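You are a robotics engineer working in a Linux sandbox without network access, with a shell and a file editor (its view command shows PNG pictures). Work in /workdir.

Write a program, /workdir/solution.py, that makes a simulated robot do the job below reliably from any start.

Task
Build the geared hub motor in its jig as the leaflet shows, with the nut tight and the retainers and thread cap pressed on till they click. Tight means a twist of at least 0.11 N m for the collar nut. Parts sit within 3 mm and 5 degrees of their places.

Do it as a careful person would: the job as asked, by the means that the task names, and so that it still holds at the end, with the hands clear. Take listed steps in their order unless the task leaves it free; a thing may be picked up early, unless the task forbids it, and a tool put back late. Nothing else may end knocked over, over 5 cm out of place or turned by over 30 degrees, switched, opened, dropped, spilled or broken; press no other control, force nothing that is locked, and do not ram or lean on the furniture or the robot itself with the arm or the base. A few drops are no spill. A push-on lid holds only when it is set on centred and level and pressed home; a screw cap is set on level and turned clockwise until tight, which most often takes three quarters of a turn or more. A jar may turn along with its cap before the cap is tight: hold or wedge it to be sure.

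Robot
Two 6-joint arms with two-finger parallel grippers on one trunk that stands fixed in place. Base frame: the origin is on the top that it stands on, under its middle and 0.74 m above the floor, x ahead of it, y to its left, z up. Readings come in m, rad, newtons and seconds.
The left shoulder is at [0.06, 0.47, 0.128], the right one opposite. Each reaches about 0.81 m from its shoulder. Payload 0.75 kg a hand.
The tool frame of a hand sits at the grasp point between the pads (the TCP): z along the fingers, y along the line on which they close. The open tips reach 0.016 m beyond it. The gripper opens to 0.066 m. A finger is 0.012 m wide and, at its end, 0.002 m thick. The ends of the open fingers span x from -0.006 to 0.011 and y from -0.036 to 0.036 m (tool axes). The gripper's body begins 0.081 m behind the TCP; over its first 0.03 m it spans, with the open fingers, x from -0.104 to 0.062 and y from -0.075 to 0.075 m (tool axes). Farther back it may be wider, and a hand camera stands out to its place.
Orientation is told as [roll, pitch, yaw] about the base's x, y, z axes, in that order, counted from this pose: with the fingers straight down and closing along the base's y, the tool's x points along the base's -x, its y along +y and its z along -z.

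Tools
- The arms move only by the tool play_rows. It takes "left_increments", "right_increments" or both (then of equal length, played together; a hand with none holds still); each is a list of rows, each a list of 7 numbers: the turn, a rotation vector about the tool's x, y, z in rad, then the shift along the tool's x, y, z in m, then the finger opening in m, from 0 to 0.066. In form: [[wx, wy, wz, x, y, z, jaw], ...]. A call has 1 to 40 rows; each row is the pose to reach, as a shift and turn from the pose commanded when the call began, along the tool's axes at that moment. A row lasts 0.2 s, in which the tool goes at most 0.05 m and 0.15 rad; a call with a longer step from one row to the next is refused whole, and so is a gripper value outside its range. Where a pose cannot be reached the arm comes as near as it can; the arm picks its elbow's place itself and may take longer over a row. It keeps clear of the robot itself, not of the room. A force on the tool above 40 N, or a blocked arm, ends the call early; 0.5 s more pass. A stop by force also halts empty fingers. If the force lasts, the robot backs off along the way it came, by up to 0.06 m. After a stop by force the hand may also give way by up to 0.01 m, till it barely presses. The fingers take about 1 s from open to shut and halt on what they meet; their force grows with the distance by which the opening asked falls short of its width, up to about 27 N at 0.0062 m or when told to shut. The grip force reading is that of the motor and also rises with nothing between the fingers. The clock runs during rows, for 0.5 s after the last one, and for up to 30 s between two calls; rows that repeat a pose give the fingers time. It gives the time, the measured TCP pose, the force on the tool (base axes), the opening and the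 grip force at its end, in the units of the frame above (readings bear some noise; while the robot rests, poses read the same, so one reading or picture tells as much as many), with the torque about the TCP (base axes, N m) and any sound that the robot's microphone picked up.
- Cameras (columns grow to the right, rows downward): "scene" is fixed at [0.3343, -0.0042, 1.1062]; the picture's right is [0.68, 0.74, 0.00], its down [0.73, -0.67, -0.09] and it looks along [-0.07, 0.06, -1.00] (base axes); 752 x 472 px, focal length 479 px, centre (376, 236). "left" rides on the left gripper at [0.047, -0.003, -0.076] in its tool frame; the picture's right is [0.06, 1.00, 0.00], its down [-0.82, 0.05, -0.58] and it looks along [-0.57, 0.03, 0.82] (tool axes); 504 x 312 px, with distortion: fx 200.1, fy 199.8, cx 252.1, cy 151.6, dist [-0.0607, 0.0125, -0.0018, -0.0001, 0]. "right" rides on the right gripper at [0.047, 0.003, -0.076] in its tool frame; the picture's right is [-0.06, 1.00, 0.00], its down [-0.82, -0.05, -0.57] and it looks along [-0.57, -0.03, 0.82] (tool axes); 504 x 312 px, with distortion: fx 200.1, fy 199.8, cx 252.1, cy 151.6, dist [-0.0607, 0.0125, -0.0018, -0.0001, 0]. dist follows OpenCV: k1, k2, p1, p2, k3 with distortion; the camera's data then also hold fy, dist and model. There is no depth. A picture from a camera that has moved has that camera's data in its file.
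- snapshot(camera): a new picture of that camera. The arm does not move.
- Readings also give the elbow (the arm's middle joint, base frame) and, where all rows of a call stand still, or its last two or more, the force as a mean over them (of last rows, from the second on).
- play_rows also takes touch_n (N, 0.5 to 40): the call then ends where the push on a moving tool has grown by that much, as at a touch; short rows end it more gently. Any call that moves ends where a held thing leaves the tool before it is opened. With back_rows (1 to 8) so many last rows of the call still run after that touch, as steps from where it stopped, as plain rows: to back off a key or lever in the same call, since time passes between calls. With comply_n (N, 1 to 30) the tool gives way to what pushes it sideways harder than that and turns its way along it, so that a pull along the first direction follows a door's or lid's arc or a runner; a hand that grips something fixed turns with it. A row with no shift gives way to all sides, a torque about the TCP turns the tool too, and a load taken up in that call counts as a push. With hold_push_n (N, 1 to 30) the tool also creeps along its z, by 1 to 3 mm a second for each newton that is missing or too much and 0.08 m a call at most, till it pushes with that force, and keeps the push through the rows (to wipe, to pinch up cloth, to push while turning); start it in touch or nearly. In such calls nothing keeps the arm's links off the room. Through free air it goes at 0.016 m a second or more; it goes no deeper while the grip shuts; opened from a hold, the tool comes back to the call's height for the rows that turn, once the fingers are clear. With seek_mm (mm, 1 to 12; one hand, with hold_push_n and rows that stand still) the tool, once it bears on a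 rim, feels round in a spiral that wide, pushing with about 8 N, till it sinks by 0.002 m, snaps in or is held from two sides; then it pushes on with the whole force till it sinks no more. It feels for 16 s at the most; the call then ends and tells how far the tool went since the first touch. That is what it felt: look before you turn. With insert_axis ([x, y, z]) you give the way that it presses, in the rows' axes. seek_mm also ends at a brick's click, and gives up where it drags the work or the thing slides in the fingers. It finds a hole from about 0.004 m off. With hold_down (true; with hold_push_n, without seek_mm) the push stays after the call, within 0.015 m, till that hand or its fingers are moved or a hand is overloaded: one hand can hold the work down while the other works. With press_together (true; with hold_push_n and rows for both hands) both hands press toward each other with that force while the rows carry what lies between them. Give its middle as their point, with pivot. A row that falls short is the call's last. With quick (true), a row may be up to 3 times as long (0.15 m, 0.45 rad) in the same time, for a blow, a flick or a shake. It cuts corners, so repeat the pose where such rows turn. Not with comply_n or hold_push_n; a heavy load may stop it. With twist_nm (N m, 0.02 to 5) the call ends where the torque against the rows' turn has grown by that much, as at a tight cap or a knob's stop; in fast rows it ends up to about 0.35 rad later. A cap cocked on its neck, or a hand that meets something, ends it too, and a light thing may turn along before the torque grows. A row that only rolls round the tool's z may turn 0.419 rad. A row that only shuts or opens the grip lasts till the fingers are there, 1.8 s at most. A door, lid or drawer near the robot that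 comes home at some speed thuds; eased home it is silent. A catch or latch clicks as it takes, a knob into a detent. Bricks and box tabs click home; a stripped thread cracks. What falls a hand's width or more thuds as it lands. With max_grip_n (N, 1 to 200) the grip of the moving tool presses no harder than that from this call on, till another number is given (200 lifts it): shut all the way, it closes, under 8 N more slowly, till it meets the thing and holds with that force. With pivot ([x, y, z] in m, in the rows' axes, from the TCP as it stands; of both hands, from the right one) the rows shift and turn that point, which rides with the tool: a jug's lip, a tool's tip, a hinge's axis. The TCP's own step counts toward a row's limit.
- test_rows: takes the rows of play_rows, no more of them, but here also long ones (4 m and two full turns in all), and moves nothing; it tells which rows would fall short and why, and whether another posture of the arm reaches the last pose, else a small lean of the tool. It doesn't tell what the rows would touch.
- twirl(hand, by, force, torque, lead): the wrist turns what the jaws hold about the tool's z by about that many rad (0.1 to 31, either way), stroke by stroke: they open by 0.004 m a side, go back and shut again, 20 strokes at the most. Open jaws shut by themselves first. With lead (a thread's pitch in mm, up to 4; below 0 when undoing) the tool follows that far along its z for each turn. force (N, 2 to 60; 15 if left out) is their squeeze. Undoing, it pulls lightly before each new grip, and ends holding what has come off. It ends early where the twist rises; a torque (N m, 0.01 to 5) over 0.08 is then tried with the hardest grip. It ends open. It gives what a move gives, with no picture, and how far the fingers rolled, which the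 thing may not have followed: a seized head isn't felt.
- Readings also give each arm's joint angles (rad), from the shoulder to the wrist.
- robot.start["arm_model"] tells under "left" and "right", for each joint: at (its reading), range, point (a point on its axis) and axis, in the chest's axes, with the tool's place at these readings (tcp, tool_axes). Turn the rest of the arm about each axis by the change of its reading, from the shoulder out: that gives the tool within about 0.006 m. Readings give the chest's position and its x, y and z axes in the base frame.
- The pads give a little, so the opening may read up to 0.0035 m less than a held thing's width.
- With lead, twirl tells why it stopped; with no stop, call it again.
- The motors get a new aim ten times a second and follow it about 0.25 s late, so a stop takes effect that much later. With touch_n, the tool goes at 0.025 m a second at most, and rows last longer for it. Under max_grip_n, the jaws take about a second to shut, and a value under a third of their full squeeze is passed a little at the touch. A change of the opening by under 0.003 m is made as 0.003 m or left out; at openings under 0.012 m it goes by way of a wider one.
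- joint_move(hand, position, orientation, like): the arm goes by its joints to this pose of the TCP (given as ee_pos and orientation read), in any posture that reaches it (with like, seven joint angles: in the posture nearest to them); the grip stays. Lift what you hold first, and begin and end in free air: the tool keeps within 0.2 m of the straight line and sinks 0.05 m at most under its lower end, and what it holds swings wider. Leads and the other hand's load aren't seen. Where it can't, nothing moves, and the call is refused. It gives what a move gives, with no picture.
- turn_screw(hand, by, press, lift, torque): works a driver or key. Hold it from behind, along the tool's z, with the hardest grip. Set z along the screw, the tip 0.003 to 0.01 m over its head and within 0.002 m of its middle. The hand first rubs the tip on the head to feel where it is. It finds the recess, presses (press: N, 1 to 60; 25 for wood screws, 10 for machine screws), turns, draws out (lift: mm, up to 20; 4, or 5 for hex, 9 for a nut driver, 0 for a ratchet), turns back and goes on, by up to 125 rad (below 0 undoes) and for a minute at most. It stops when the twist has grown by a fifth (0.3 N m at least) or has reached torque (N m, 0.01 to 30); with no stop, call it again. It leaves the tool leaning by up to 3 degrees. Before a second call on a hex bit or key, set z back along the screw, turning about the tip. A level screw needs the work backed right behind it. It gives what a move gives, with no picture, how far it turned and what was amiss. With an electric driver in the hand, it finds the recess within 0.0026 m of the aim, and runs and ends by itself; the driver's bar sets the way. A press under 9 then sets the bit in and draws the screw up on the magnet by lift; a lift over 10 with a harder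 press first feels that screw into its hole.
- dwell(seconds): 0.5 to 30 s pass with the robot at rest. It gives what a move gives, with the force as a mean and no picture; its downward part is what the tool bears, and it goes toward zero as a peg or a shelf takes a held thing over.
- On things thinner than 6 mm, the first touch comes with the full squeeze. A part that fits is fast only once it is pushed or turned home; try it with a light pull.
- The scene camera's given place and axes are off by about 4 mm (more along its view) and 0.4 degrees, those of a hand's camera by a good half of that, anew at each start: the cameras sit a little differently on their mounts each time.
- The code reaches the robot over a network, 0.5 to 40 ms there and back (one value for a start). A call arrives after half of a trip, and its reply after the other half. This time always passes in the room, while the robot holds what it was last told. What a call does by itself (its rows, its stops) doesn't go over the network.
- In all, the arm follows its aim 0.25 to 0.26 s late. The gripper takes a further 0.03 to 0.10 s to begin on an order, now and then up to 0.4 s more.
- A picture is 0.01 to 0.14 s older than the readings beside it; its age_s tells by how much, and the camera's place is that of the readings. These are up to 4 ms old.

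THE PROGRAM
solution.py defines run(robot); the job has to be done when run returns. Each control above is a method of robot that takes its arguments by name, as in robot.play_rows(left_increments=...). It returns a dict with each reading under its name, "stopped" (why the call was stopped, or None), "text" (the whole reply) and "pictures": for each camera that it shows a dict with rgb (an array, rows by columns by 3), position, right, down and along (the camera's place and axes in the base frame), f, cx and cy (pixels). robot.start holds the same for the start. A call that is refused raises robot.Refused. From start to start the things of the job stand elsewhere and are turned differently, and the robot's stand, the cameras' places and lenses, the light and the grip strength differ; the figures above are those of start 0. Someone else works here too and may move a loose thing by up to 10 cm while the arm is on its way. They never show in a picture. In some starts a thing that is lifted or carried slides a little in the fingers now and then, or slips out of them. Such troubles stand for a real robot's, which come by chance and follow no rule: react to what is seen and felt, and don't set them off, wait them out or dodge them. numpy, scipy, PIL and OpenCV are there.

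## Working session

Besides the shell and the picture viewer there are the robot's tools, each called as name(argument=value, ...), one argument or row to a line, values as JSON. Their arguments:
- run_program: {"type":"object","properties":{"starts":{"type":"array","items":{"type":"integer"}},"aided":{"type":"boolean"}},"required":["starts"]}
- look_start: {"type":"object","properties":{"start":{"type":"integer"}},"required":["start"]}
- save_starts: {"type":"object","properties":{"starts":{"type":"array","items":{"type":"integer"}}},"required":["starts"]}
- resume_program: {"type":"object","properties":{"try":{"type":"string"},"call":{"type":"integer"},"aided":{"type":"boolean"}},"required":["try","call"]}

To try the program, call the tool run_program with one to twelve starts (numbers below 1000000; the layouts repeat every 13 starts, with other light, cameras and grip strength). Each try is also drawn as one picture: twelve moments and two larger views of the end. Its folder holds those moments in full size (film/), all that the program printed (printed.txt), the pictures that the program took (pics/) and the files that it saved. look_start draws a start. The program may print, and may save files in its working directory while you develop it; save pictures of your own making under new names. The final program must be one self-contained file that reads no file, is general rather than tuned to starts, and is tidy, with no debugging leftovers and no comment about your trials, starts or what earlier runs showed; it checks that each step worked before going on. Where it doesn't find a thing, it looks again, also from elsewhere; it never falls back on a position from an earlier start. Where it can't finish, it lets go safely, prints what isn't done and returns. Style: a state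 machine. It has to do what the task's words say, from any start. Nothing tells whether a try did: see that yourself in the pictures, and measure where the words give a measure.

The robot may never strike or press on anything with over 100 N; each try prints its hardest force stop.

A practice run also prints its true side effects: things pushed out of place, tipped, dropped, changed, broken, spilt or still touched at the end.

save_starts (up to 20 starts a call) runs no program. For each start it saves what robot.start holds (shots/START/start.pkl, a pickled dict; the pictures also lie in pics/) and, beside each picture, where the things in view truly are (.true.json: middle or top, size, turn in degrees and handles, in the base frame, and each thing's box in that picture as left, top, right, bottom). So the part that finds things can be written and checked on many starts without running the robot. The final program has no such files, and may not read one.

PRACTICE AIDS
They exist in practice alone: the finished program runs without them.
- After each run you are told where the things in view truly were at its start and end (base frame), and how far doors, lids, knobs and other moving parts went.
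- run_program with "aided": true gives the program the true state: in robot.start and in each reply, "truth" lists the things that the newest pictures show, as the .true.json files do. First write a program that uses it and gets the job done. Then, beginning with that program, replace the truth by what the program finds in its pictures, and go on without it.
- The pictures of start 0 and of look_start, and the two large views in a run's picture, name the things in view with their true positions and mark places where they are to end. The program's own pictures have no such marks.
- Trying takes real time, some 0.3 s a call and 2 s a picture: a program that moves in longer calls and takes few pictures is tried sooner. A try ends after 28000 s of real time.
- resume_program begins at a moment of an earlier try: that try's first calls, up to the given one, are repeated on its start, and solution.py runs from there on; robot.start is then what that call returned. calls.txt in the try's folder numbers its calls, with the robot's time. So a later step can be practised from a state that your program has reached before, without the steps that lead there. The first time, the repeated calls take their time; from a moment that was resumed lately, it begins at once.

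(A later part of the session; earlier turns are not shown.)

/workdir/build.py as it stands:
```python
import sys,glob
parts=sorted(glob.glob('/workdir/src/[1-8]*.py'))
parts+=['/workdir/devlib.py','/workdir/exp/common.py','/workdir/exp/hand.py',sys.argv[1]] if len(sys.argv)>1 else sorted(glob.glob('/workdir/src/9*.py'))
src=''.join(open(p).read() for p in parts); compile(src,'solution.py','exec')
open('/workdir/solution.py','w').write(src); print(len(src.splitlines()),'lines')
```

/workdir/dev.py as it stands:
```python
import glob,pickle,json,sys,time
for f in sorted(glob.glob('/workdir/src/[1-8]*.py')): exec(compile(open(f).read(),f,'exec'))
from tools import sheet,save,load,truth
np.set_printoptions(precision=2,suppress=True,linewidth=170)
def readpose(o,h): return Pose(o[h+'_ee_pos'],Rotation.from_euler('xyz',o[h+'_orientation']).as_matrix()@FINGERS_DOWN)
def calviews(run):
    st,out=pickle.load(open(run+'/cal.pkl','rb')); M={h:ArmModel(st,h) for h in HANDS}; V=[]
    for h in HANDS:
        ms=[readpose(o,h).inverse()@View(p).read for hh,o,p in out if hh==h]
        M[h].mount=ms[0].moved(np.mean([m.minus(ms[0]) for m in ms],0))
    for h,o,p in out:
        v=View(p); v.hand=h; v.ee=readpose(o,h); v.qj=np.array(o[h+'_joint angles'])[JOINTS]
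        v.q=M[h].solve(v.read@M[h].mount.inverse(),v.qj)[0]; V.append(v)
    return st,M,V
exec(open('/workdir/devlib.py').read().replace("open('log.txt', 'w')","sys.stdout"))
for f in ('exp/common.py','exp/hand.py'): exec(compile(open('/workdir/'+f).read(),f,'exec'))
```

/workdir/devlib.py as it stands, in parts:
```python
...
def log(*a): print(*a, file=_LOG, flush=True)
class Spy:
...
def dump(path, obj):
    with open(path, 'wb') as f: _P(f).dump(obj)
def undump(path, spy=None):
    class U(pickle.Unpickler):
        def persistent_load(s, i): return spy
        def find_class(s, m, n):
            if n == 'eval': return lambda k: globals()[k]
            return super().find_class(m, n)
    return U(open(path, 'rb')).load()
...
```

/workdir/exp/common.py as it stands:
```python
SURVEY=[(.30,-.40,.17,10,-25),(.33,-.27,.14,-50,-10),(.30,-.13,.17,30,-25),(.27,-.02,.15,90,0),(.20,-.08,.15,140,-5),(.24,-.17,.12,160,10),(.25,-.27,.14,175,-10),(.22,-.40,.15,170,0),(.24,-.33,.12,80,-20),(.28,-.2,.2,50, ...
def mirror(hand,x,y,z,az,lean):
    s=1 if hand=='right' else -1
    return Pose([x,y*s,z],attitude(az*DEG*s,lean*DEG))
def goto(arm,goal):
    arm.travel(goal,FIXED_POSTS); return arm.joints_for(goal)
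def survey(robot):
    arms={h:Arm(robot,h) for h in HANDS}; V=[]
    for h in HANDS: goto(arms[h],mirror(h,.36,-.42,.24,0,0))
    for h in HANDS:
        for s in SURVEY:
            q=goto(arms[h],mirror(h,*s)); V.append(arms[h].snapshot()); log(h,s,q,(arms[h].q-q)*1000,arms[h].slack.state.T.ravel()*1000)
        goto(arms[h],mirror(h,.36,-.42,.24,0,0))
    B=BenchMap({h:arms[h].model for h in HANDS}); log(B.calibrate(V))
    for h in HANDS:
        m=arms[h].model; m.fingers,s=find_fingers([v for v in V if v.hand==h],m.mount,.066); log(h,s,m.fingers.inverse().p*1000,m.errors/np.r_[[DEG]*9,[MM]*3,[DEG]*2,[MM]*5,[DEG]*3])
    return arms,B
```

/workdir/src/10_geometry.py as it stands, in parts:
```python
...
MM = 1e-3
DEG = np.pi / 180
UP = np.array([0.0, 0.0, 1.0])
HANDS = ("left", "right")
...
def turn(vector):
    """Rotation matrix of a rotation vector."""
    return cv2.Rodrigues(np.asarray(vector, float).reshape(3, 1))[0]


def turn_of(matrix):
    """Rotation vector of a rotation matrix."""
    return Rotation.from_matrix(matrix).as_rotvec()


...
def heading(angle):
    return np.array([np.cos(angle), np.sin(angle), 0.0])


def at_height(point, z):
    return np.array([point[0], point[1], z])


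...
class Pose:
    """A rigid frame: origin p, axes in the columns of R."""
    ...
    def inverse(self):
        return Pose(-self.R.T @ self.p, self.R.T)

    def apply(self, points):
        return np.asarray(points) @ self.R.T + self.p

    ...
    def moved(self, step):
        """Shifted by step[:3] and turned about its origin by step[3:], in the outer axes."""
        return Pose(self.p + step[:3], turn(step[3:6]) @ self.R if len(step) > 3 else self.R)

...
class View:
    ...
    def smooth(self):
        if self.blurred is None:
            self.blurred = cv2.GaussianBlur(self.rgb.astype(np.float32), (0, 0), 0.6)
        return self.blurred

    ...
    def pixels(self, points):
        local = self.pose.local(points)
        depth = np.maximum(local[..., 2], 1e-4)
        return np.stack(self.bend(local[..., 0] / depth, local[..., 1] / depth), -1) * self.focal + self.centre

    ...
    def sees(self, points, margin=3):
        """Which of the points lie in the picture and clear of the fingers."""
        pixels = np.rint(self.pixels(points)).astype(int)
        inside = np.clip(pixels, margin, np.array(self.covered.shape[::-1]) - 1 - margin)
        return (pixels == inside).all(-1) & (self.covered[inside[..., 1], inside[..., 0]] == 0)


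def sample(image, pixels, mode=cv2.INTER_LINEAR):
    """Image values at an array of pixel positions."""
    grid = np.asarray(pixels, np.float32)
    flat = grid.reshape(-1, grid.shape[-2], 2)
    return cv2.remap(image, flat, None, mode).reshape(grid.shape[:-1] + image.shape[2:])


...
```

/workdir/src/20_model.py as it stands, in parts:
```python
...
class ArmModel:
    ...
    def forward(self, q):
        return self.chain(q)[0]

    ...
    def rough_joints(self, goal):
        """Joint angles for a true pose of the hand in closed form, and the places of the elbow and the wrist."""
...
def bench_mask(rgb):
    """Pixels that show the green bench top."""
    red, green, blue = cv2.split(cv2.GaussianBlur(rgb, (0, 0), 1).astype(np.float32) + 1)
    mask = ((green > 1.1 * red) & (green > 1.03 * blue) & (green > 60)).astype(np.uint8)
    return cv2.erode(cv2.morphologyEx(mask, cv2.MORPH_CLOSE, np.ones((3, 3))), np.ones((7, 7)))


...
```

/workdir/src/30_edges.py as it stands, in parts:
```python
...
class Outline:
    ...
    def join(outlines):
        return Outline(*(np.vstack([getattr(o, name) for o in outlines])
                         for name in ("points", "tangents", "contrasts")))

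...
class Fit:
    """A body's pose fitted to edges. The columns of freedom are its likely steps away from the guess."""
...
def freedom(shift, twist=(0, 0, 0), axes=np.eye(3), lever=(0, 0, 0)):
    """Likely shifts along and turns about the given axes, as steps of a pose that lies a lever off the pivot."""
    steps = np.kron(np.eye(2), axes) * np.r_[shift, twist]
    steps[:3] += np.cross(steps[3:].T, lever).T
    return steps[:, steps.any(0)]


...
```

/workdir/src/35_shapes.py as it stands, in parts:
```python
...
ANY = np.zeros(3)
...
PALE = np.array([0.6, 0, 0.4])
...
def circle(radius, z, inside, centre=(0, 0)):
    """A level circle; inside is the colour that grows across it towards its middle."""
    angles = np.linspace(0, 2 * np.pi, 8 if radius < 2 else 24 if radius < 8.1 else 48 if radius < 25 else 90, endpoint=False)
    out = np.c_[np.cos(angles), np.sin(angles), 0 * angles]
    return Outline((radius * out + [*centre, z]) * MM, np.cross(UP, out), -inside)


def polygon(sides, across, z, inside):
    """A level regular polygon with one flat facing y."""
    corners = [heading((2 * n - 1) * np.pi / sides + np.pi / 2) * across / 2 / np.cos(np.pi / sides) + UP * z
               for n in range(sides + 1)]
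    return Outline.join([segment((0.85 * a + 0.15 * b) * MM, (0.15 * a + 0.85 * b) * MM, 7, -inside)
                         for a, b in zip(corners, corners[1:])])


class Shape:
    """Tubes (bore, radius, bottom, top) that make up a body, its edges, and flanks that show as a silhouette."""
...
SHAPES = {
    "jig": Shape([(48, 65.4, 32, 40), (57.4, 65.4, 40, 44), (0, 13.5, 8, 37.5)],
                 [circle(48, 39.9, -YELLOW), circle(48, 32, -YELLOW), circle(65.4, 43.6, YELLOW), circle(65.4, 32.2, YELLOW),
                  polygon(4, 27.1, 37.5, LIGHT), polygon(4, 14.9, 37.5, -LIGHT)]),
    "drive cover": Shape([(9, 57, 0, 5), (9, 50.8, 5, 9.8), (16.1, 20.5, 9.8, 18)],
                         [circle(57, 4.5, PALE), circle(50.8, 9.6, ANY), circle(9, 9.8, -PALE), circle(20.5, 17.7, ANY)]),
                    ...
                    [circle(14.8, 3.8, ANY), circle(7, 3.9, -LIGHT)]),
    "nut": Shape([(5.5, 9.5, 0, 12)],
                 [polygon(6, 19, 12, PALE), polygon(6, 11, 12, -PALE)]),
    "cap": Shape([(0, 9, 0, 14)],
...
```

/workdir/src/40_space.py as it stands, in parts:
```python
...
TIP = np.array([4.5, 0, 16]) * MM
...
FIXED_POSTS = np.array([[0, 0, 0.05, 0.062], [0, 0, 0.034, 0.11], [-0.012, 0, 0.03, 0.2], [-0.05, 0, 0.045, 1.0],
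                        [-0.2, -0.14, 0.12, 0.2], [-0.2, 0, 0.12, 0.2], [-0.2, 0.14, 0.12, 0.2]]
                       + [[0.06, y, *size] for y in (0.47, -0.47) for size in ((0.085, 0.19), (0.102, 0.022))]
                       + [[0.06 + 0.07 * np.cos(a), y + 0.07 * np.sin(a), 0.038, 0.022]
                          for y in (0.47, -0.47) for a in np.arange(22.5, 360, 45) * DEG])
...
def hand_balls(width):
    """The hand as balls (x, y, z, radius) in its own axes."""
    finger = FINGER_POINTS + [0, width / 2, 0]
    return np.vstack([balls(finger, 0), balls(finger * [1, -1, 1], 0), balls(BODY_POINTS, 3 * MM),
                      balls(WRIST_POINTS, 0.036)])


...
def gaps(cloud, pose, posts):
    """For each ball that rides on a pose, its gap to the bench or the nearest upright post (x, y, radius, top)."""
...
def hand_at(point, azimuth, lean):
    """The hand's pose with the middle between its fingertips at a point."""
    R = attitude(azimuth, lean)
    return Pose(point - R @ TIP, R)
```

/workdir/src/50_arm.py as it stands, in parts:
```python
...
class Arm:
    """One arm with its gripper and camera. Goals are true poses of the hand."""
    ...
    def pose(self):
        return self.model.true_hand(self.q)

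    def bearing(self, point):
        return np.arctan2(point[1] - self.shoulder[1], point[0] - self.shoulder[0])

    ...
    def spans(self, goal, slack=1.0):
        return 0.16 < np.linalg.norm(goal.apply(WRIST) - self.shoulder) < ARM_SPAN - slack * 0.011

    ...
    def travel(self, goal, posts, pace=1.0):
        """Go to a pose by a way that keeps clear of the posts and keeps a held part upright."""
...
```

```bash
cd /workdir; python - <<'E'
import re
p='src/35_shapes.py'; s=open(p).read()
s=s.replace('''    "nut": Shape([(5.5, 9.5, 0, 12)],
                 [polygon(6, 19, 12, PALE), polygon(6, 11, 12, -PALE)]),''','''    "nut": Shape([(5.5, 12, 0, 2.5), (5.5, 10.5, 2.5, 13.5)],
                 [polygon(6, 20.6, 13.5, PALE), polygon(6, 10.8, 13.5, -PALE)]),''')
open(p,'w').write(s)
E
cat > t19.py <<'E'
from dev import *
NAMES={'drive cover':'drive cover','sealed bearing':'bearing','long axle':'axle','planet carrier':'carrier','planet gear':'gear','rotor bell':'bell','small stator':'stator','hub shell':'shell','top cover':'top cover','dust seal':'seal','brass spacer':'spacer','thick washer':'washer','gear retainer':'retainer','collar nut':'nut','thread cap':'cap'}
def near(V,p,n=5):
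    vs=[v for v in V if v.sees(p[None],20)[0]]
    return sorted(vs,key=lambda v:np.linalg.norm(v.pose.p-p)**2/(v.pose.p-p)[2])[:n]
if __name__=='__main__':
  out={}
  for s in range(13):
    arms,B,V,H,T,scene=undump(f'v/s{s}.pkl'); P=[]
    for t in T:
        k=NAMES[t['name']]; g=Pose(at_height(t['centre'],t['foot_top_z'][0]),turn(UP*(t['yaw']-90)*DEG)); P.append((k,g))
    offs=[Fit(near(V,g.p),SHAPES[k].outline,g,freedom([5*MM,5*MM,0]),(12,8,4,2,1.5)).pose.p-g.p for k,g in P if k in('drive cover','top cover')]
    off=np.mean(offs,0); Q=[]
    for k,g in P:
        f=Fit(near(V,g.p),SHAPES[k].outline,g.moved(off),freedom([2*MM,2*MM,0]),(4,2,1.5)); Q.append((k,f.pose,f.support,f.pose.p-g.p-off))
    print(s,off*1000,' '.join('%s %.2f/%.1f'%(k[:4],u,np.linalg.norm(d)*1000) for k,_,u,d in Q)); out[s]=(off,Q)
  dump('v/known.pkl',out)
E
python t19.py
```

```text
0 [-3.26  0.03  0.  ] driv 0.68/1.2 bear 0.99/1.6 axle 0.81/2.3 carr 0.35/2.2 gear 0.66/2.3 gear 0.66/2.5 gear 0.64/2.4 bell 0.46/1.3 stat 0.50/0.0 shel 0.44/1.8 top  0.75/1.2 bear 0.99/1.1 seal 0.69/1.6 spac 0.53/0.9 wash 0.82/1.6 reta 0.85/0.3
1 [0.07 2.67 0.  ] driv 0.67/1.9 bear 0.44/2.7 axle 0.79/3.3 carr 0.34/3.5 gear 0.64/2.2 gear 0.53/3.4 gear 0.60/3.9 bell 0.42/2.2 stat 0.46/1.5 shel 0.32/3.1 top  0.74/1.9 bear 0.64/1.7 seal 0.66/3.0 spac 0.53/3.4 wash 0.59/3.3 reta 0.63/0.9
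2 [ 2.16 -0.09  0.  ] driv 0.71/0.2 bear 0.38/0.4 axle 0.85/1.0 carr 0.31/1.0 gear 0.67/0.7 bell 0.45/0.5 stat 0.50/0.7 shel 0.38/0.4 top  0.71/0.2 bear 0.54/0.3 seal 0.70/0.7 spac 0.37/1.1 wash 0.92/0.7 reta 0.67/0.7 reta 0.75/0.4 reta 0.69/0.6 gear 0.64/0.4 gear 0.65/0.7
3 [ 6.77 -4.23  0.  ] driv 0.72/1.5 bear 0.73/0.9 axle 0.75/2.5 carr 0.33/2.1 gear 0.64/1.9 gear 0.57/2.4 gear 0.59/2.7 bell 0.45/2.5 stat 0.57/0.6 shel 0.37/2.7 top  0.74/1.5 bear 0.59/1.8 seal 0.75/1.5 spac 0.71/2.1 wash 0.61/2.5 reta 0.58/0.7
4 [-9.16 -0.8   0.  ] driv 0.68/0.7 bear 0.77/1.0 axle 0.82/1.5 carr 0.33/0.6 gear 0.66/1.4 gear 0.66/1.3 gear 0.59/2.4 bell 0.60/1.8 stat 0.56/0.4 shel 0.39/1.3 top  0.68/0.7 bear 0.74/0.3 seal 0.75/1.5 spac 0.77/1.2 wash 0.95/1.6 reta 0.73/0.9
5 [ 3.32 -0.18  0.  ] driv 0.68/0.3 carr 0.31/1.2 gear 0.64/0.1 gear 0.65/0.4 gear 0.66/0.3 bell 0.39/1.2 stat 0.50/0.6 shel 0.35/0.4 top  0.72/0.3 bear 0.86/0.6 seal 0.71/0.5 spac 0.60/0.2 wash 0.70/0.3 reta 0.79/0.8 reta 0.74/0.3 reta 0.78/0.6 bear 0.72/0.6 axle 0.78/0.7
6 [-0.91  0.7   0.  ] driv 0.70/0.4 bear 0.59/0.8 axle 0.83/1.1 carr 0.33/2.0 gear 0.61/0.1 gear 0.64/1.1 gear 0.60/0.5 bell 0.39/0.3 stat 0.45/0.7 shel 0.29/0.8 top  0.68/0.4 bear 0.70/0.5 seal 0.68/0.6 spac 0.47/0.3 wash 0.90/0.3 reta 0.73/0.8
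7 [-3.85 -1.24  0.  ] driv 0.69/1.3 bear 0.81/1.5 axle 0.81/2.4 carr 0.31/1.9 gear 0.65/2.0 gear 0.65/2.1 gear 0.61/2.0 bell 0.40/2.5 stat 0.65/0.7 shel 0.41/2.1 top  0.73/1.3 bear 0.99/1.1 seal 0.72/1.6 spac 0.51/2.2 wash 0.75/1.9 reta 0.73/0.8 nut 0.71/2.2 reta 0.83/1.4
8 [ 5.96 -1.39  0.  ] driv 0.68/1.6 bear 0.85/1.5 axle 0.81/2.4 carr 0.32/1.5 gear 0.66/2.3 gear 0.52/1.8 gear 0.62/2.6 bell 0.40/3.0 stat 0.56/0.9 shel 0.39/2.0 top  0.76/1.6 bear 0.53/1.4 seal 0.73/1.7 spac 0.55/3.0 wash 0.69/2.7 reta 0.62/0.3
9 [5.92 0.59 0.  ] driv 0.74/0.9 bear 1.00/1.0 axle 0.76/1.5 carr 0.43/1.3 gear 0.64/1.3 gear 0.65/1.5 gear 0.61/2.1 bell 0.52/1.6 stat 0.60/0.7 shel 0.43/1.5 top  0.72/0.9 bear 0.84/1.5 seal 0.74/2.1 spac 0.58/2.4 reta 0.89/0.3 reta 0.85/0.8 wash 0.93/2.1
10 [-2.15  2.24  0.  ] driv 0.70/2.0 bear 0.81/1.9 axle 0.80/3.5 carr 0.33/3.3 gear 0.57/2.5 gear 0.59/3.4 gear 0.60/4.2 bell 0.43/2.3 stat 0.47/0.4 shel 0.32/1.8 top  0.72/2.0 bear 0.74/1.1 seal 0.71/2.8 spac 0.57/1.8 wash 0.93/2.7 reta 0.72/0.9
11 [1.11 3.94 0.  ] driv 0.69/2.5 bear 0.79/2.0 axle 0.87/4.1 carr 0.34/4.1 gear 0.61/3.1 gear 0.64/2.9 gear 0.65/4.1 bell 0.48/2.8 stat 0.60/1.1 shel 0.36/2.6 top  0.69/2.5 bear 1.00/1.6 seal 0.73/2.8 spac 0.59/3.0 wash 0.85/3.2 reta 0.74/0.9 reta 0.77/2.5
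12 [-3.05 -1.49  0.  ] driv 0.73/1.3 bear 0.75/0.8 axle 0.75/1.9 carr 0.36/1.5 gear 0.66/1.2 gear 0.67/1.8 gear 0.67/2.0 bell 0.40/1.8 stat 0.61/0.6 shel 0.41/1.2 top  0.73/1.3 bear 0.86/0.6 seal 0.70/0.8 spac 0.62/1.4 wash 0.92/1.1 reta 0.79/0.8
```

```bash
cd /workdir; cat > t20.py <<'E'
from t19 import *
K=undump('v/known.pkl')
RINGS={'drive cover':[(14,10),(30,10),(44,10),(54,5)],'bearing':[(3,10),(7.7,10),(11,10),(14.3,10)],'carrier':[(14,10),(26,10),(37,10)],'gear':[(2,12),(5.7,12),(8.3,12),(12.5,12),(15,12)],
'retainer':[(1,9),(5,9)],'bell':[(20,26.5),(30,26.5),(42,51)],'stator':[(9.5,38),(17,20),(25,22),(30,22),(36,20)],'shell':[(54.5,91),(60,82),(65,82)],'top cover':[(18.5,16),(30,6),(50,6)],'seal':[(3,9),(9,9),(15,9)],'spacer':[(3,14),(8,14)],'washer':[(3,4),(9,4),(13,4),(20,-8)],'nut':[(2,13),(8,13)],'axle':[(2,186),(11,25),(24,0)]}
from collections import defaultdict
S=defaultdict(list)
for s in range(13):
    arms,B,V,H,T,scene=undump(f'v/s{s}.pkl')
    for v in V: v.b=np.median(v.rgb[bench_mask(v.rgb)>0],0)
    for k,g,u,d in K[s][1]+[('bench',Pose([.37,-.05,0]),0,0),('bench',Pose([.03,.27,0]),0,0)]:
        for r,z in RINGS.get(k,[(10,0)]):
            pts=g.apply(circle(r,z,ANY).points)
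            for v in near(V,g.p,4):
                ok=v.sees(pts)
                if ok.sum()>4: S[k,r,z].append(np.median(sample(v.smooth(),v.pixels(pts))[ok],0)/v.b*[.61,1,.765])
for key,a in S.items():
    a=np.array(a); L=a.max(1); c=a/L[:,None]
    print('%-22s'%str(key),'max',np.percentile(L,[2,50,98]),'r',np.percentile(c[:,0],[2,50,98]),'g',np.percentile(c[:,1],[2,50,98]),'b',np.percentile(c[:,2],[2,50,98]))
E
python t20.py
```

```text
('drive cover', 14, 10) max [1.04 1.32 1.62] r [0.95 1.   1.  ] g [0.96 0.99 1.  ] b [0.93 0.96 1.  ]
('drive cover', 30, 10) max [1.17 1.42 1.69] r [0.93 1.   1.  ] g [0.96 0.99 1.  ] b [0.93 0.97 1.  ]
('drive cover', 44, 10) max [1.22 1.43 1.69] r [0.94 1.   1.  ] g [0.96 0.99 1.  ] b [0.94 0.97 1.  ]
('drive cover', 54, 5) max [1.2  1.42 1.66] r [0.93 0.99 1.  ] g [0.97 1.   1.  ] b [0.94 0.97 1.  ]
('bearing', 3, 10)     max [0.28 0.39 0.51] r [0.64 0.77 1.  ] g [0.9 1.  1. ] b [0.74 0.81 0.88]
('bearing', 7.7, 10)   max [0.84 1.21 1.38] r [1. 1. 1.] g [0.63 0.9  0.99] b [0.56 0.85 0.96]
('bearing', 11, 10)    max [0.98 1.2  1.37] r [1. 1. 1.] g [0.52 0.63 0.75] b [0.44 0.57 0.7 ]
('bearing', 14.3, 10)  max [0.79 1.24 1.42] r [0.98 1.   1.  ] g [0.85 0.94 1.  ] b [0.73 0.89 0.97]
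('axle', 2, 186)       max [0.79 1.23 1.44] r [0.98 0.99 1.  ] g [0.98 1.   1.  ] b [0.94 0.96 1.  ]
('axle', 11, 25)       max [1.03 1.18 1.27] r [0.98 1.   1.  ] g [0.94 0.98 1.  ] b [0.86 0.89 0.91]
('axle', 24, 0)        max [1.11 1.28 1.39] r [0.99 1.   1.  ] g [0.93 0.97 1.  ] b [0.86 0.89 0.92]
('carrier', 14, 10)    max [0.73 0.92 1.09] r [0.95 0.98 1.  ] g [0.97 1.   1.  ] b [0.97 0.99 1.  ]
('carrier', 26, 10)    max [0.83 0.99 1.24] r [0.95 0.98 1.  ] g [0.97 1.   1.  ] b [0.97 0.99 1.  ]
('carrier', 37, 10)    max [0.85 1.01 1.26] r [0.95 0.99 1.  ] g [0.97 1.   1.  ] b [0.97 0.99 1.  ]
('gear', 2, 12)        max [0.2  0.29 0.47] r [0.77 0.92 1.  ] g [0.95 1.   1.  ] b [0.72 0.83 0.94]
('gear', 5.7, 12)      max [0.62 1.1  1.35] r [0.96 1.   1.  ] g [0.95 0.99 1.  ] b [0.89 0.96 1.  ]
('gear', 8.3, 12)      max [0.45 0.8  1.04] r [0.98 1.   1.  ] g [0.94 0.98 1.  ] b [0.86 0.93 0.98]
('gear', 12.5, 12)     max [1.27 1.45 1.7 ] r [0.94 1.   1.  ] g [0.96 1.   1.  ] b [0.89 0.95 1.  ]
('gear', 15, 12)       max [1.28 1.46 1.71] r [0.94 0.99 1.  ] g [0.96 1.   1.  ] b [0.88 0.95 1.  ]
('bell', 20, 26.5)     max [0.7  1.26 1.53] r [1. 1. 1.] g [0.83 0.88 0.96] b [0.36 0.43 0.57]
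('bell', 30, 26.5)     max [0.58 1.09 1.48] r [0.87 1.   1.  ] g [0.83 0.89 1.  ] b [0.35 0.41 0.53]
('bell', 42, 51)       max [0.7  1.13 1.42] r [0.95 1.   1.  ] g [0.9  0.95 1.  ] b [0.54 0.66 0.72]
('stator', 9.5, 38)    max [1.12 1.45 1.73] r [0.97 1.   1.  ] g [0.95 0.99 1.  ] b [0.93 0.98 1.  ]
('stator', 17, 20)     max [0.19 0.36 0.47] r [1. 1. 1.] g [0.87 0.95 0.99] b [0.81 0.89 0.94]
('stator', 25, 22)     max [0.67 0.74 1.  ] r [1. 1. 1.] g [0.41 0.48 0.59] b [0.15 0.24 0.33]
('stator', 30, 22)     max [0.58 0.67 0.81] r [1. 1. 1.] g [0.45 0.5  0.58] b [0.18 0.24 0.32]
('stator', 36, 20)     max [0.4  0.53 0.66] r [0.87 0.96 1.  ] g [0.98 1.   1.  ] b [0.79 0.87 0.91]
('shell', 54.5, 91)    max [0.32 0.43 0.57] r [0.92 1.   1.  ] g [0.94 0.99 1.  ] b [0.91 0.95 0.99]
('shell', 60, 82)      max [0.18 0.28 0.49] r [0.97 1.   1.  ] g [0.93 0.98 1.  ] b [0.91 0.95 0.98]
('shell', 65, 82)      max [0.23 0.41 0.55] r [0.82 0.98 1.  ] g [0.94 1.   1.  ] b [0.87 0.93 0.98]
('top cover', 18.5, 16) max [1.14 1.21 1.33] r [0.35 0.43 0.53] g [0.61 0.66 0.75] b [1. 1. 1.]
('top cover', 30, 6)   max [1.16 1.24 1.31] r [0.38 0.46 0.56] g [0.62 0.66 0.74] b [1. 1. 1.]
('top cover', 50, 6)   max [1.17 1.32 1.39] r [0.39 0.44 0.54] g [0.62 0.66 0.77] b [1. 1. 1.]
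('seal', 3, 9)         max [0.19 0.39 0.5 ] r [0.72 0.78 1.  ] g [0.96 1.   1.  ] b [0.8  0.83 0.92]
('seal', 9, 9)         max [0.37 0.41 0.44] r [0.98 1.   1.  ] g [0.96 0.98 1.  ] b [0.92 0.94 0.96]
('seal', 15, 9)        max [0.37 0.42 0.5 ] r [0.84 0.96 1.  ] g [0.98 1.   1.  ] b [0.85 0.93 0.95]
('spacer', 3, 14)      max [0.18 0.26 0.48] r [0.8 1.  1. ] g [0.66 0.99 1.  ] b [0.06 0.23 0.74]
('spacer', 8, 14)      max [0.62 1.07 1.43] r [1. 1. 1.] g [0.82 0.89 0.98] b [0.39 0.49 0.65]
('washer', 3, 4)       max [1.17 1.42 1.54] r [0.98 1.   1.  ] g [0.95 0.98 1.  ] b [0.88 0.91 0.98]
('washer', 9, 4)       max [1.05 1.44 1.62] r [0.95 1.   1.  ] g [0.98 1.   1.  ] b [0.95 0.98 1.  ]
('washer', 13, 4)      max [1.03 1.45 1.62] r [0.96 1.   1.  ] g [0.98 1.   1.  ] b [0.94 0.97 1.  ]
('washer', 20, -8)     max [1.15 1.26 1.37] r [0.98 1.   1.  ] g [0.94 0.97 1.  ] b [0.87 0.89 0.94]
('retainer', 1, 9)     max [1.24 1.45 1.69] r [1. 1. 1.] g [0.31 0.4  0.55] b [0.27 0.36 0.5 ]
('retainer', 5, 9)     max [1.12 1.29 1.48] r [1. 1. 1.] g [0.39 0.47 0.58] b [0.33 0.4  0.5 ]
('bench', 10, 0)       max [0.22 1.02 1.17] r [0.55 0.63 0.93] g [1. 1. 1.] b [0.74 0.77 0.88]
('nut', 2, 13)         max [0.28 0.32 0.35] r [0.75 0.8  0.86] g [1. 1. 1.] b [0.83 0.89 0.96]
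('nut', 8, 13)         max [1.1  1.17 1.25] r [0.98 0.98 0.99] g [1. 1. 1.] b [0.98 0.98 0.98]
```

```bash
cd /workdir; cat exp/e26.py; head -c 2500 runs/040_start0/log.txt
```

```text
@guarded
def run(robot,box):
    C=restore(robot,'/workdir/runs/032_start0/ck_washer.pkl'); box.append(C); arm=C.arms['left']; p=C.find('nut')
    def test(goals):
        origin=arm.model.forward(arm.aim).inverse(); rows=[]
        for g in goals:
            s=origin@arm.model.forward(arm.joints_for(g,arm.model.rough_joints(g)[0])); rows.append([*turn_of(s.R).tolist(),*s.p.tolist(),.033])
        r=C.robot.test_rows(left_increments=rows); return {k:v for k,v in r.items() if k!='pictures'}
    v=observe(C,arm,p.pose.p,270*DEG,-30*DEG,.13,'nut',30*DEG); log(arm.reply['text'][-260:])
    g=view_pose(p.pose.p,320*DEG,-30*DEG,.13,30*DEG); t=time.time(); log(test([g]),time.time()-t)
    out=[]
    for lean in (-40,-30,-20,-10,0):
        for d in (.11,.13,.15,.17,.2):
            for tw in (-60,-30,0,30):
                bearing=-55*DEG; g=hand_at(at_height(arm.shoulder+d*heading(bearing),.005),bearing+tw*DEG,lean*DEG)
                if gaps(hand_balls(.033),g,FIXED_POSTS).min()<.002 or arm.posture(g,FIXED_POSTS,0) is None: continue
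                r=test([raised(g,.08),raised(g,.04),g]); q,e,w=arm.model.rough_joints(g)
                log(lean,d,tw,'gap %.0f'%(gaps(hand_balls(.033),g,FIXED_POSTS).min()*1000),'wrist %.0f'%(np.linalg.norm(w-arm.shoulder)*1000),q,r['text'][:260].replace('\n',' | '))
    v=observe(C,arm,p.pose.p,320*DEG,-30*DEG,.13,'nut',30*DEG); log(arm.reply['text'], list(arm.reply))
  look nut n53 jump [-0.08  0.15  0.09  0.3   0.05 -0.22] left [-0.07  0.08  0.07]
nt angles: [0.155, -0.175, 0.0, 1.737, 0.023, 1.588, 0.155]
right_elbow: [0.067, -0.4691, 0.434]
left joints allow a turn about the tool's z of: [0.0, -0.698]
chest position: [0.0001, -0.0, 0.128]
chest axes: [[1.0, 0.0, 0.0], [0.0, 1.0, 0.0], [0.0, 0.0, 1.0]]
{'stopped': None, 'text': 'every row is in reach', 'every row is in reach': ''} 0.20632290840148926
-40 0.13 -60 gap 2 wrist 239 [ 1.52  0.06  2.52 -0.35  1.18 -0.24] left hand would fall short: row 1, 2 (row 1: the arm would meet the robot's body; short by 0.054 m and 0.454 rad; another posture of the arm reaches the last pose)
-40 0.13 -30 gap 2 wrist 266 [ 1.24  0.12  2.43 -0.18  1.25 -0.12] left hand would fall short: row 1 (row 1: the arm would meet the robot's body; short by 0.051 m and 0.175 rad; another posture of the arm reaches the last pose)
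-40 0.13 0 gap 2 wrist 275 [ 0.97  0.14  2.39 -0.02  1.27  0.03] every row is in reach
-40 0.13 30 gap 2 wrist 266 [0.69 0.12 2.43 0.15 1.25 0.17] left hand would fall short: row 1, 2, 3 (row 1: the arm would meet the robot's body; short by 0.005 m and 0.105 rad; another posture of the arm reaches the last pose)
-40 0.15 -60 gap 2 wrist 256 [ 1.48  0.1   2.46 -0.38  1.19 -0.27] left hand would fall short: row 1 (row 1: the arm would meet the robot's body; short by 0.057 m and 0.436 rad; another posture of the arm reaches the last pose)
-40 0.15 -30 gap 2 wrist 285 [ 1.22  0.17  2.36 -0.19  1.27 -0.13] every row is in reach
-40 0.15 0 gap 2 wrist 295 [ 0.97  0.19  2.32 -0.02  1.3   0.03] every row is in reach
-40 0.15 30 gap 2 wrist 285 [0.71 0.17 2.36 0.16 1.27 0.18] every row is in reach
-40 0.17 -60 gap 2 wrist 274 [ 1.44  0.14  2.4  -0.4   1.21 -0.3 ] every row is in reach
-40 0.17 -30 gap 2 wrist 304 [ 1.21  0.21  2.28 -0.2   1.3  -0.15] every row is in reach
-40 0.17 0 gap 2 wrist 315 [ 0.97  0.23  2.24 -0.02  1.33  0.03] every row is in reach
-40 0.17 30 gap 2 wrist 304 [0.73 0.21 2.28 0.17 1.3  0.2 ] every row is in reach
-40 0.2 -60 gap 2 wrist 300 [ 1.39  0.2   2.3  -0.42  1.23 -0.34] every row is in reach
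-40 0.2 -30 gap 2 wrist 333 [ 1.19  0.28  2.17 -0.22  1.34 -0.17] every row is in reach
-40 0.2 0 gap 2 wrist 344 [ 0.97  0.3   2.13 -0.02  1.38  0.03] every row is in reach
-40 0.2 30 gap 2 wrist 333 [0.75 0.28 2.17 0.18 1.34 0.22] every row is in reach
-30 0.13 -60 gap 3 wrist 218 [ 1.45 -0.09  2.6  -0.32  1.08 -0.34] left hand would fall short: row 1, 2, 3 
```

```bash
cd /workdir; cat > exp/e28.py <<'E'
@guarded
def run(robot,box):
    robot=Spy(robot); arms={h:Arm(robot,h) for h in HANDS}; rng=np.random.default_rng(1); out=[]
    for h in HANDS: arms[h].travel(mirror(h,.36,-.40,.24,0,10),FIXED_POSTS)
    for n in range(800):
        h=HANDS[n%2]; arm=arms[h]; s=1 if h=='right' else -1; z=rng.choice([.005,.005,.05,.1,.17]); tw=rng.uniform(-160,160) if n%3==0 else rng.uniform(-80,80); lean=rng.uniform(-40,25); jaw=rng.uniform(.03,.06)
        if n<500:
            b=s*rng.uniform(0,125)*DEG; pts=[at_height(arm.shoulder+d*heading(b),z) for d in np.arange(.28,.09,-.006)]
        else:
            b=-s*rng.uniform(0,110)*DEG; pts=[at_height(d*heading(b),z) for d in np.arange(.22,.03,-.006)]; lean=rng.uniform(-20,40)
        G=[hand_at(p,arm.bearing(p)+tw*DEG,lean*DEG) for p in pts]
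        G=[g for g in G if arm.spans(g,0)]
        if len(G)<5: continue
        origin=arm.model.forward(arm.aim).inverse()
        mid=hand_at(at_height(arm.shoulder+.33*heading(arm.bearing(G[0].p)),.2),arm.bearing(G[0].p)+tw*DEG/2,0)
        rows=[[*turn_of((origin@g).R).tolist(),*(origin@g).p.tolist(),jaw] for g in [mid]+G]
        try: t=robot.test_rows(**{h+'_increments':rows})['text']
        except robot.Refused as e: t='refused '+str(e)
        out.append((h,n,tw,lean,jaw,G,t))
        if n<12 or 500<=n<512: log(h,tw,lean,z,t)
    dump('reach.pkl',(arms,out))
E
python build.py exp/e28.py
```

```text
1427 lines
```

run_program(
  starts=[9],
  aided=true,
)

```text
start 9: the program ran to its end; ended at 30 s after 802 calls; force stops 0; side effects: none; picture: runs/043_start9/film.png
truly, at the start (base frame, m): drive cover middle [0.295, -0.217, 0.009], turned 94.0 degrees; sealed bearing middle [0.186, -0.222, 0.005], turned 97.0 degrees; long axle middle [0.065, -0.335, 0.101], turned 90.0 degrees; planet carrier middle [0.28, -0.354, 0.019], turned 99.0 degrees; planet gear middle [0.179, -0.289, 0.006], turned 96.0 degrees; planet gear middle [0.157, -0.346, 0.006], turned 79.0 degrees; planet gear middle [0.266, -0.453, 0.006], turned 57.0 degrees; rotor bell middle [0.065, -0.25, 0.034], turned 90.0 degrees; small stator middle [0.284, 0.085, 0.019], turned 86.0 degrees; hub shell middle [0.033, 0.14, 0.046], turned 89.0 degrees; top cover middle [0.304, 0.206, 0.008], turned 92.0 degrees; sealed bearing middle [0.169, 0.126, 0.005], turned 114.0 degrees; dust seal middle [0.162, 0.214, 0.005], turned 122.0 degrees; brass spacer middle [0.071, 0.27, 0.007], turned 105.0 degrees; gear retainer middle [0.304, -0.12, 0.005], turned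 127.0 degrees; gear retainer middle [0.186, -0.172, 0.005], turned 99.0 degrees
truly, at the end (base frame, m): drive cover middle [0.295, -0.217, 0.009], turned 94.0 degrees; sealed bearing middle [0.186, -0.222, 0.005], turned 97.0 degrees; long axle middle [0.065, -0.335, 0.101], turned 90.0 degrees; planet carrier middle [0.28, -0.354, 0.019], turned 99.0 degrees; planet gear middle [0.179, -0.289, 0.006], turned 96.0 degrees; planet gear middle [0.157, -0.346, 0.006], turned 79.0 degrees; planet gear middle [0.266, -0.453, 0.006], turned 57.0 degrees; rotor bell middle [0.065, -0.25, 0.034], turned 90.0 degrees; small stator middle [0.284, 0.085, 0.019], turned 86.0 degrees; hub shell middle [0.033, 0.14, 0.046], turned 89.0 degrees; top cover middle [0.304, 0.206, 0.008], turned 92.0 degrees; sealed bearing middle [0.169, 0.126, 0.005], turned 114.0 degrees; dust seal middle [0.162, 0.214, 0.005], turned 122.0 degrees; brass spacer middle [0.071, 0.27, 0.007], turned 105.0 degrees; thick washer middle [0.2, 0.325, 0.016], turned 90.0 degrees; gear retainer middle [0.304, -0.12, 0.005], turned 127.0 degrees
```

```bash
cd /workdir; cut -c1-260 runs/043_start9/log.txt | head -30
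```

```text
left 144.1483828242993 -30.629625173223808 0.05 every row is in reach
right -12.267768164387888 13.800668598328713 0.05 right hand would fall short: row 26 (row 26: the arm would meet the robot's body; short by 0.005 m and 0.0 rad; no clear posture reaches the last pose from here; it does with the tool turned by [-0.262, -0.052,
left 40.56209738796906 -5.020684640746914 0.005 left hand would fall short: row 25, 26, 27, 28, 29 (row 25: the arm would meet the robot's body; short by 0.006 m and 0.0 rad; no clear posture reaches the last pose from here)
right -62.9776546266736 -10.522637183757652 0.005 right hand would fall short: row 21, 22, 23, 24, 25, 26, 27, 28, 29, 30 (row 21: the arm would meet the robot's body; short by 0.009 m and 0.0 rad; no clear posture reaches the last pose from here)
left -38.029865529304075 8.77370372095342 0.17 every row is in reach
right 76.91795196819817 22.507717588146143 0.005 right hand would fall short: row 17, 18, 19, 20, 21, 22, 23, 24, 25, 26 (row 17: the arm would meet the robot's body; short by 0.004 m and 0.0 rad; no clear posture reaches the last pose from here)
left -108.5913571919594 23.045151859048616 0.17 every row is in reach
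right 19.758360886000062 10.484402432249368 0.005 right hand would fall short: row 18, 19, 20, 21 (row 18: the arm would meet the robot's body; short by 0.003 m and 0.0 rad; no clear posture reaches the last pose from here; it does with the tool turned by [-0.
left 4.57428212160346 -10.143167612448757 0.05 left hand would fall short: row 31, 32, 33 (row 31: the arm would meet the robot's body; short by 0.006 m and 0.0 rad; no clear posture reaches the last pose from here)
right 112.84250831381019 -1.4588338232215392 0.005 right hand would fall short: row 2, 3, 4, 5, 6, 7, 8, 9, 10, 11, 12, 13, 14, 15, 16, 17, 18, 19, 20, 21, 22, 23, 24, 25, 26 (row 2: joint 6 at its end (1 is at the shoulder); short by 0.052 m and 1.361 rad; no
left 1.74222151464528 8.946963500641559 0.05 left hand would fall short: row 29 (row 29: the arm would meet the robot's body; short by 0.007 m and 0.0 rad; no clear posture reaches the last pose from here)
right 29.325904960521143 11.161301201062066 0.05 right hand would fall short: row 24, 25, 26, 27, 28, 29 (row 24: the arm would meet the robot's body; short by 0.007 m and 0.0 rad; no clear posture reaches the last pose from here)
left -63.81738609712919 36.00702314784542 0.17 every row is in reach
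right 111.58053449709769 22.17929580377009 0.17 right hand would fall short: row 2, 3, 4, 5, 6, 7, 8, 9, 10, 11, 12, 13, 14, 15, 16, 17, 18, 19, 20, 21, 22, 23, 24, 25, 26, 27, 28, 29, 30, 31, 32, 33 (row 2: joint 6 at its end (1 is at the shoulder); short by 
left -66.74638109262597 14.42033918448086 0.17 every row is in reach
right 66.46200011005206 9.830309470453749 0.1 right hand would fall short: row 26, 27, 28, 29, 30, 31, 32, 33 (row 26: the arm would meet the robot's body; short by 0.007 m and 0.0 rad; no clear posture reaches the last pose from here)
left 85.54606031113104 11.28702568031143 0.005 left hand would fall short: row 21, 22, 23, 24, 25, 26, 27, 28, 29, 30, 31, 32, 33 (row 21: the arm would meet the robot's body; short by 0.004 m and 0.0 rad; no clear posture reaches the last pose from here)
right 40.793752277426805 28.420298934713053 0.17 every row is in reach
left 70.82660605157471 -3.669738927241035 0.1 left hand would fall short: row 31, 32, 33 (row 31: the arm would meet the robot's body; short by 0.006 m and 0.017 rad; no clear posture reaches the last pose from here)
right 62.43302154990687 10.270622073030577 0.005 right hand would fall short: row 24, 25, 26, 27, 28, 29, 30, 31, 32, 33 (row 24: the arm would meet the robot's body; short by 0.006 m and 0.0 rad; no clear posture reaches the last pose from here)
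left -23.635753251758217 -19.045182049117813 0.1 left hand would fall short: row 12, 13, 14, 15, 16, 17, 18, 19, 20, 21, 22, 23, 24, 25, 26, 27, 28, 29, 30, 31, 32, 33 (row 12: the arm would meet the robot's body; short by 0.006 m and 0.0 rad; no clear posture
right 37.34714311332368 37.14132245016313 0.05 right hand would fall short: row 29, 30, 31, 32, 33 (row 29: the arm would meet the robot's body; short by 0.007 m and 0.0 rad; no clear posture reaches the last pose from here)
left -13.174274805109292 9.939361306181848 0.005 left hand would fall short: row 27, 28, 29, 30, 31, 32, 33 (row 27: the arm would meet the robot's body; short by 0.006 m and 0.017 rad; no clear posture reaches the last pose from here)
right -5.776031932278727 4.5636199083096045 0.005 right hand would fall short: row 21, 22, 23, 24, 25, 26, 27, 28, 29, 30, 31, 32, 33 (row 21: the arm would meet the robot's body; short by 0.007 m and 0.017 rad; no clear posture reaches the last pose from here
```

```bash
cd /workdir; cat > t21.py <<'E'
from dev import *
import re
from collections import Counter
arms,out=undump('runs/043_start9/reach.pkl'); D=[]; why=Counter()
for h,n,tw,lean,jaw,G,t in out:
    m=re.search(r'\(row (\d+): ([^;]*)',t); why[m.group(2)[:30] if m else t[:20]]+=1
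    if m and ('body' not in m.group(2) or int(m.group(1))<3): continue
    k=int(m.group(1))-2 if m else None
    D.append((h,n,tw,lean,jaw,G,k))
print(why,len(D))
if __name__=='__main__':
  for pole in (0,1):
    rows=[]
    for h,n,tw,lean,jaw,G,k in D:
        if (n>=500)!=pole or k is None: continue
        g=G[k]; c=np.zeros(3) if pole else arms[h].shoulder
        rows.append((g.apply(TIP)[2]*1000,tw*(1 if h=='right' else -1),lean,np.linalg.norm((g.apply(TIP)-c)[:2])*1000,np.arctan2(*(g.p-c)[1::-1])/DEG*(1 if h=='right' else -1),gaps(hand_balls(jaw),g,FIXED_POSTS).min()*1000))
    rows=np.array(rows); print('pole' if pole else 'base',len(rows),'gap pct',np.percentile(rows[:,5],[0,10,50,90,100]))
    for r in rows[np.argsort(-rows[:,5])][:14]: print(np.round(r))
E
python t21.py
```

```text
Counter({"the arm would meet the robot's": 551, 'every row is in reac': 206, 'joint 6 at its end (1 is at th': 41, 'joint 5, 6 at its end (1 is at': 1, 'joint 5 at its end (1 is at th': 1}) 756
base 309 gap pct [-48.24 -33.49   2.53   6.39  32.46]
[ 50.  25. -37. 130.  26.  32.]
[ 50.  44. -29. 136.  14.  31.]
[ 50. -53. -32. 142.  47.  31.]
[ 50.  38. -28. 136.  18.  31.]
[ 50. -31. -37. 130.  27.  29.]
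[ 50.  40. -27. 136.  20.  29.]
[ 50.   9. -35. 118.   5.  28.]
[ 50.  21. -31. 124.  39.  27.]
[ 50.  47. -37. 130.  81.  27.]
[ 50. -48. -26. 136.  27.  26.]
[ 50. -48. -33. 130.  13.  26.]
[ 50.  -5. -39. 112.  44.  25.]
[ 50. -48. -21. 136. 102.  22.]
[ 50.  -5. -29. 118.  53.  21.]
pole 241 gap pct [-73.65 -39.27 -21.07  -6.32   6.18]
[ 50.  79.  27.  82. -76.   6.]
[  5.  35.   0. 100. -13.   3.]
[  5. -28.  30.  94. -46.   3.]
[  5. -15.  36.  94. -37.   2.]
[  5. -25.  37.  70. -69.   2.]
[  5.   1.  16.  88. -38.   2.]
[  5. -52. -20.  76.  -8.   2.]
[  5. -15.  39.  64. -64.   1.]
[  5. -52. -17.  94. -32.   1.]
[  5. -75. -18. 100. -54.   0.]
[ 50.  37.  37.  58. -68.  -0.]
[  5. -12.  32.  70. -54.  -0.]
[  5. -57. -13.  82. -17.  -1.]
[  5. -49. -15. 100. -32.  -1.]
```

```bash
cd /workdir; cat > t22.py <<'E'
from t21 import *
from scipy.optimize import minimize
S=[]
for h,n,tw,lean,jaw,G,k in D:
    if n>=500: continue
    a=arms[h]
    for g,y in ([(G[k],0),(G[k-1],1)] if k is not None else [(G[-1],1)]):
        q,e,w=a.model.rough_joints(g); S.append((g.p-at_height(a.shoulder,0),g.R,e-at_height(a.shoulder,0),jaw,y,tw,lean,gaps(hand_balls(jaw),g,FIXED_POSTS[FIXED_POSTS[:,3]<.03]).min()))
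P,R,E,JW,Y,TW,LE,GP=[np.array([s[i] for s in S]) for i in range(8)]
def seg(p,a,b):
    t=np.clip(((p-a)*(b-a)).sum(-1)/((b-a)**2).sum(-1),0,1); return np.linalg.norm(p-a-t[...,None]*(b-a),axis=-1)
def clear(x,parts=False):
    sp=x[:24].reshape(6,4)/1000; out=[]
    for c in sp:
        for s in (1,-1):
            p=P+R@(c[:3]*[1,s,1]); out.append(np.minimum(seg(p,np.array([0,0,x[24]/1000]),np.array([0,0,x[25]/1000]))-.06,seg(p,np.array([0,0,.128]),E)-x[26]/1000)-c[3])
    out=np.array(out)*1000
    return (out.min(0),out.argmin(0)//2) if parts else out.min(0)
def loss(x): return np.mean(np.logaddexp(0,-(2*Y-1)*clear(x)/1.5)*(GP>-.004))+1e-5*((x-x0)**2).sum()
x0=np.array([0,20,0,25, 0,25,-50,35, 0,50,-85,30, 47,0,-80,25, -80,0,-115,35, 0,0,-160,40, 0,120,35.])
r=minimize(loss,x0,method='Powell',options=dict(maxiter=30)); r=minimize(loss,r.x,method='BFGS'); print(r.fun,r.x[:24].reshape(6,4),r.x[24:])
f,w=clear(r.x,True); ok=GP>-.004
print('fail rows: f pct',np.percentile(f[(Y==0)&ok],[0,5,50,90,95,100]),'ok rows',np.percentile(f[(Y==1)&ok],[0,5,10,50]),np.bincount(w[(Y==0)&ok]))
for i in np.argsort(-f*(Y==0)*ok)[:10]: print(np.round([f[i],np.linalg.norm(P[i,:2])*1000,P[i,2]*1000,TW[i],LE[i],GP[i]*1000,np.arctan2(P[i,1],P[i,0])/DEG]))
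E
python t22.py
```

```text
Counter({"the arm would meet the robot's": 551, 'every row is in reac': 206, 'joint 6 at its end (1 is at th': 41, 'joint 5, 6 at its end (1 is at': 1, 'joint 5 at its end (1 is at th': 1}) 756
1.001783999716588 [[  15.71    5.77   20.59   37.34]
 [   1.1    25.    -50.     34.58]
 [   1.22   42.9   -51.74   83.52]
 [  79.63  -23.47 -101.91   43.66]
 [-101.41   23.24 -127.47   57.52]
 [  -0.      0.   -160.     40.  ]] [-0.   41.52 -8.32]
fail rows: f pct [-16.35  -9.53  -1.83   6.69   9.95  24.44] ok rows [-10.52  -4.55  -2.73   4.04] [ 20   0 251  13   6]
[ 24. 129. 110.  37. -36.  97.  81.]
[ 20. 146.  61.  41. -35.  34.  97.]
[ 20. 142.  60. -31. -37.  29.  27.]
[ 20. 142.  60.  25. -37.  32.  26.]
[ 19. 145.  62.  38. -28.  31.  18.]
[ 16. 145.  62.  40. -27.  33.  20.]
[ 15. 145.  62. -44. -29.  31. -14.]
[ 14. 135.  61.  21. -31.  32.  39.]
[ 13. 150.  61.  53. -32.  33. -47.]
[ 12. 133.  63. -26. -21.  29.  71.]
```

```bash
cd /workdir; cat > t22.py <<'E'
from t21 import *
rows=[]
for h,n,tw,lean,jaw,G,k in D:
    if n>=500 or k is None: continue
    a=arms[h]; g=G[k]; c=hand_balls(jaw); p=g.apply(c[:,:3]); q,e,w=a.model.rough_joints(g)
    r=np.linalg.norm((p-a.shoulder)[:,:2],axis=1)-c[:,3]; i=np.argmin(r+(p[:,2]<.035)*1+(p[:,2]>.2))
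    plate=gaps(c,g,FIXED_POSTS[FIXED_POSTS[:,3]<.03]).min()
    rows.append([r[i]*1000,p[i,2]*1000,*c[i,:3]*1000,g.apply(TIP)[2]*1000,np.linalg.norm((g.apply(TIP)-a.shoulder)[:2])*1000,tw,lean,q[2]*100,plate*1000,jaw*1000])
rows=np.array(rows); rows=rows[rows[:,10]>2.5]
print(len(rows),np.percentile(rows[:,0],[0,5,25,50,75,95,100]))
print('r z hx hy hz tipz tipd tw lean j3 plate jaw')
o=rows[np.argsort(-rows[:,0])]
for r in list(o[:16])+list(o[16::14]): print(np.int32(np.round(r)))
E
python t22.py
```

```text
Counter({"the arm would meet the robot's": 551, 'every row is in reac': 206, 'joint 6 at its end (1 is at th': 41, 'joint 5, 6 at its end (1 is at': 1, 'joint 5 at its end (1 is at th': 1}) 756
282 [  3.38  24.17  68.47  91.09 101.51 112.82 121.35]
r z hx hy hz tipz tipd tw lean j3 plate jaw
[121  53   9  19  16  50 136  41 -35 243  34  34]
[119 106  63 -14 -70   5 148 -48 -22 257   3  30]
[118  53   9  24  16  50 130  25 -37 240  32  44]
[117 154  63 -14 -70  50 136 -44 -29 248  31  40]
[116 153  63  14 -70  50 136  38 -28 247  31  56]
[116  92  18  77 -72   5 160  57 -20 257   3  40]
[116 104  23  51 -36  50 142  53 -32 247  33  56]
[114  53   9 -29  16  50 130 -31 -37 241  29  53]
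[114  94  18  77 -72   5 154  47 -13 262   4  36]
[114  38  16 -35 -16   5 130 -46 -33 253   3  40]
[114 153  63  14 -70  50 136  40 -27 249  33  33]
[114  90  18  77 -72   5 154  61 -27 256   3  47]
[114  59  23  47 -36   5 142  57 -31 254   3  49]
[113  87  18  77 -72   5 148  63 -32 254   3  50]
[113  53   9  22  16  50 118   9 -35 244  29  44]
[113  60  23  43 -36   5 136  52 -29 256   3  41]
[112 154  63  14 -70  50 124  21 -31 246  32  43]
[110 107  63  14 -70   5 136  45 -24 259   3  32]
[106 154  63  -7 -70  50 118  -5 -29 248  32  56]
[104  94  18 -77 -72   5 154 -53 -11 265   4  59]
[101 139  18 -77 -72  50 148 -46  -7 260  37  35]
[  99   70 -108   25 -125    5  250  154  -30  278    3   49]
[ 98 108  63 -14 -94   5 160 -38   6 276   4  59]
[ 96 111  18 -77 -96   5 184 -59  12 271   4  48]
[ 93 153  63 -14 -70  50 112  -9 -26 252  27  57]
[ 91 138  18 -77 -72  50 160 -74 -15 257  45  31]
[ 88 115 -21  77 -96   5 172 123  -4 271   5  52]
[ 81 158  18 -77 -96  50 166 -75  10 263  44  52]
[ 77 150  63 -14 -70  50 112 -16 -18 259  28  59]
[ 74 146  18 -77 -96  50 172 -46  24 275  48  52]
[ 68 149  63  14 -70  50 106  13 -16 262  27  34]
[ 59 142  63 -14 -70  50 112 -15  -7 268  28  41]
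[ 43 191 -21  77 -72 100 100 108  23 257  98  55]
[ 34 178  18 -77 -72 100 112 -45  20 269  98  31]
[ 22 184  -5  77 -72 100 106  75  25 264  98  31]
```

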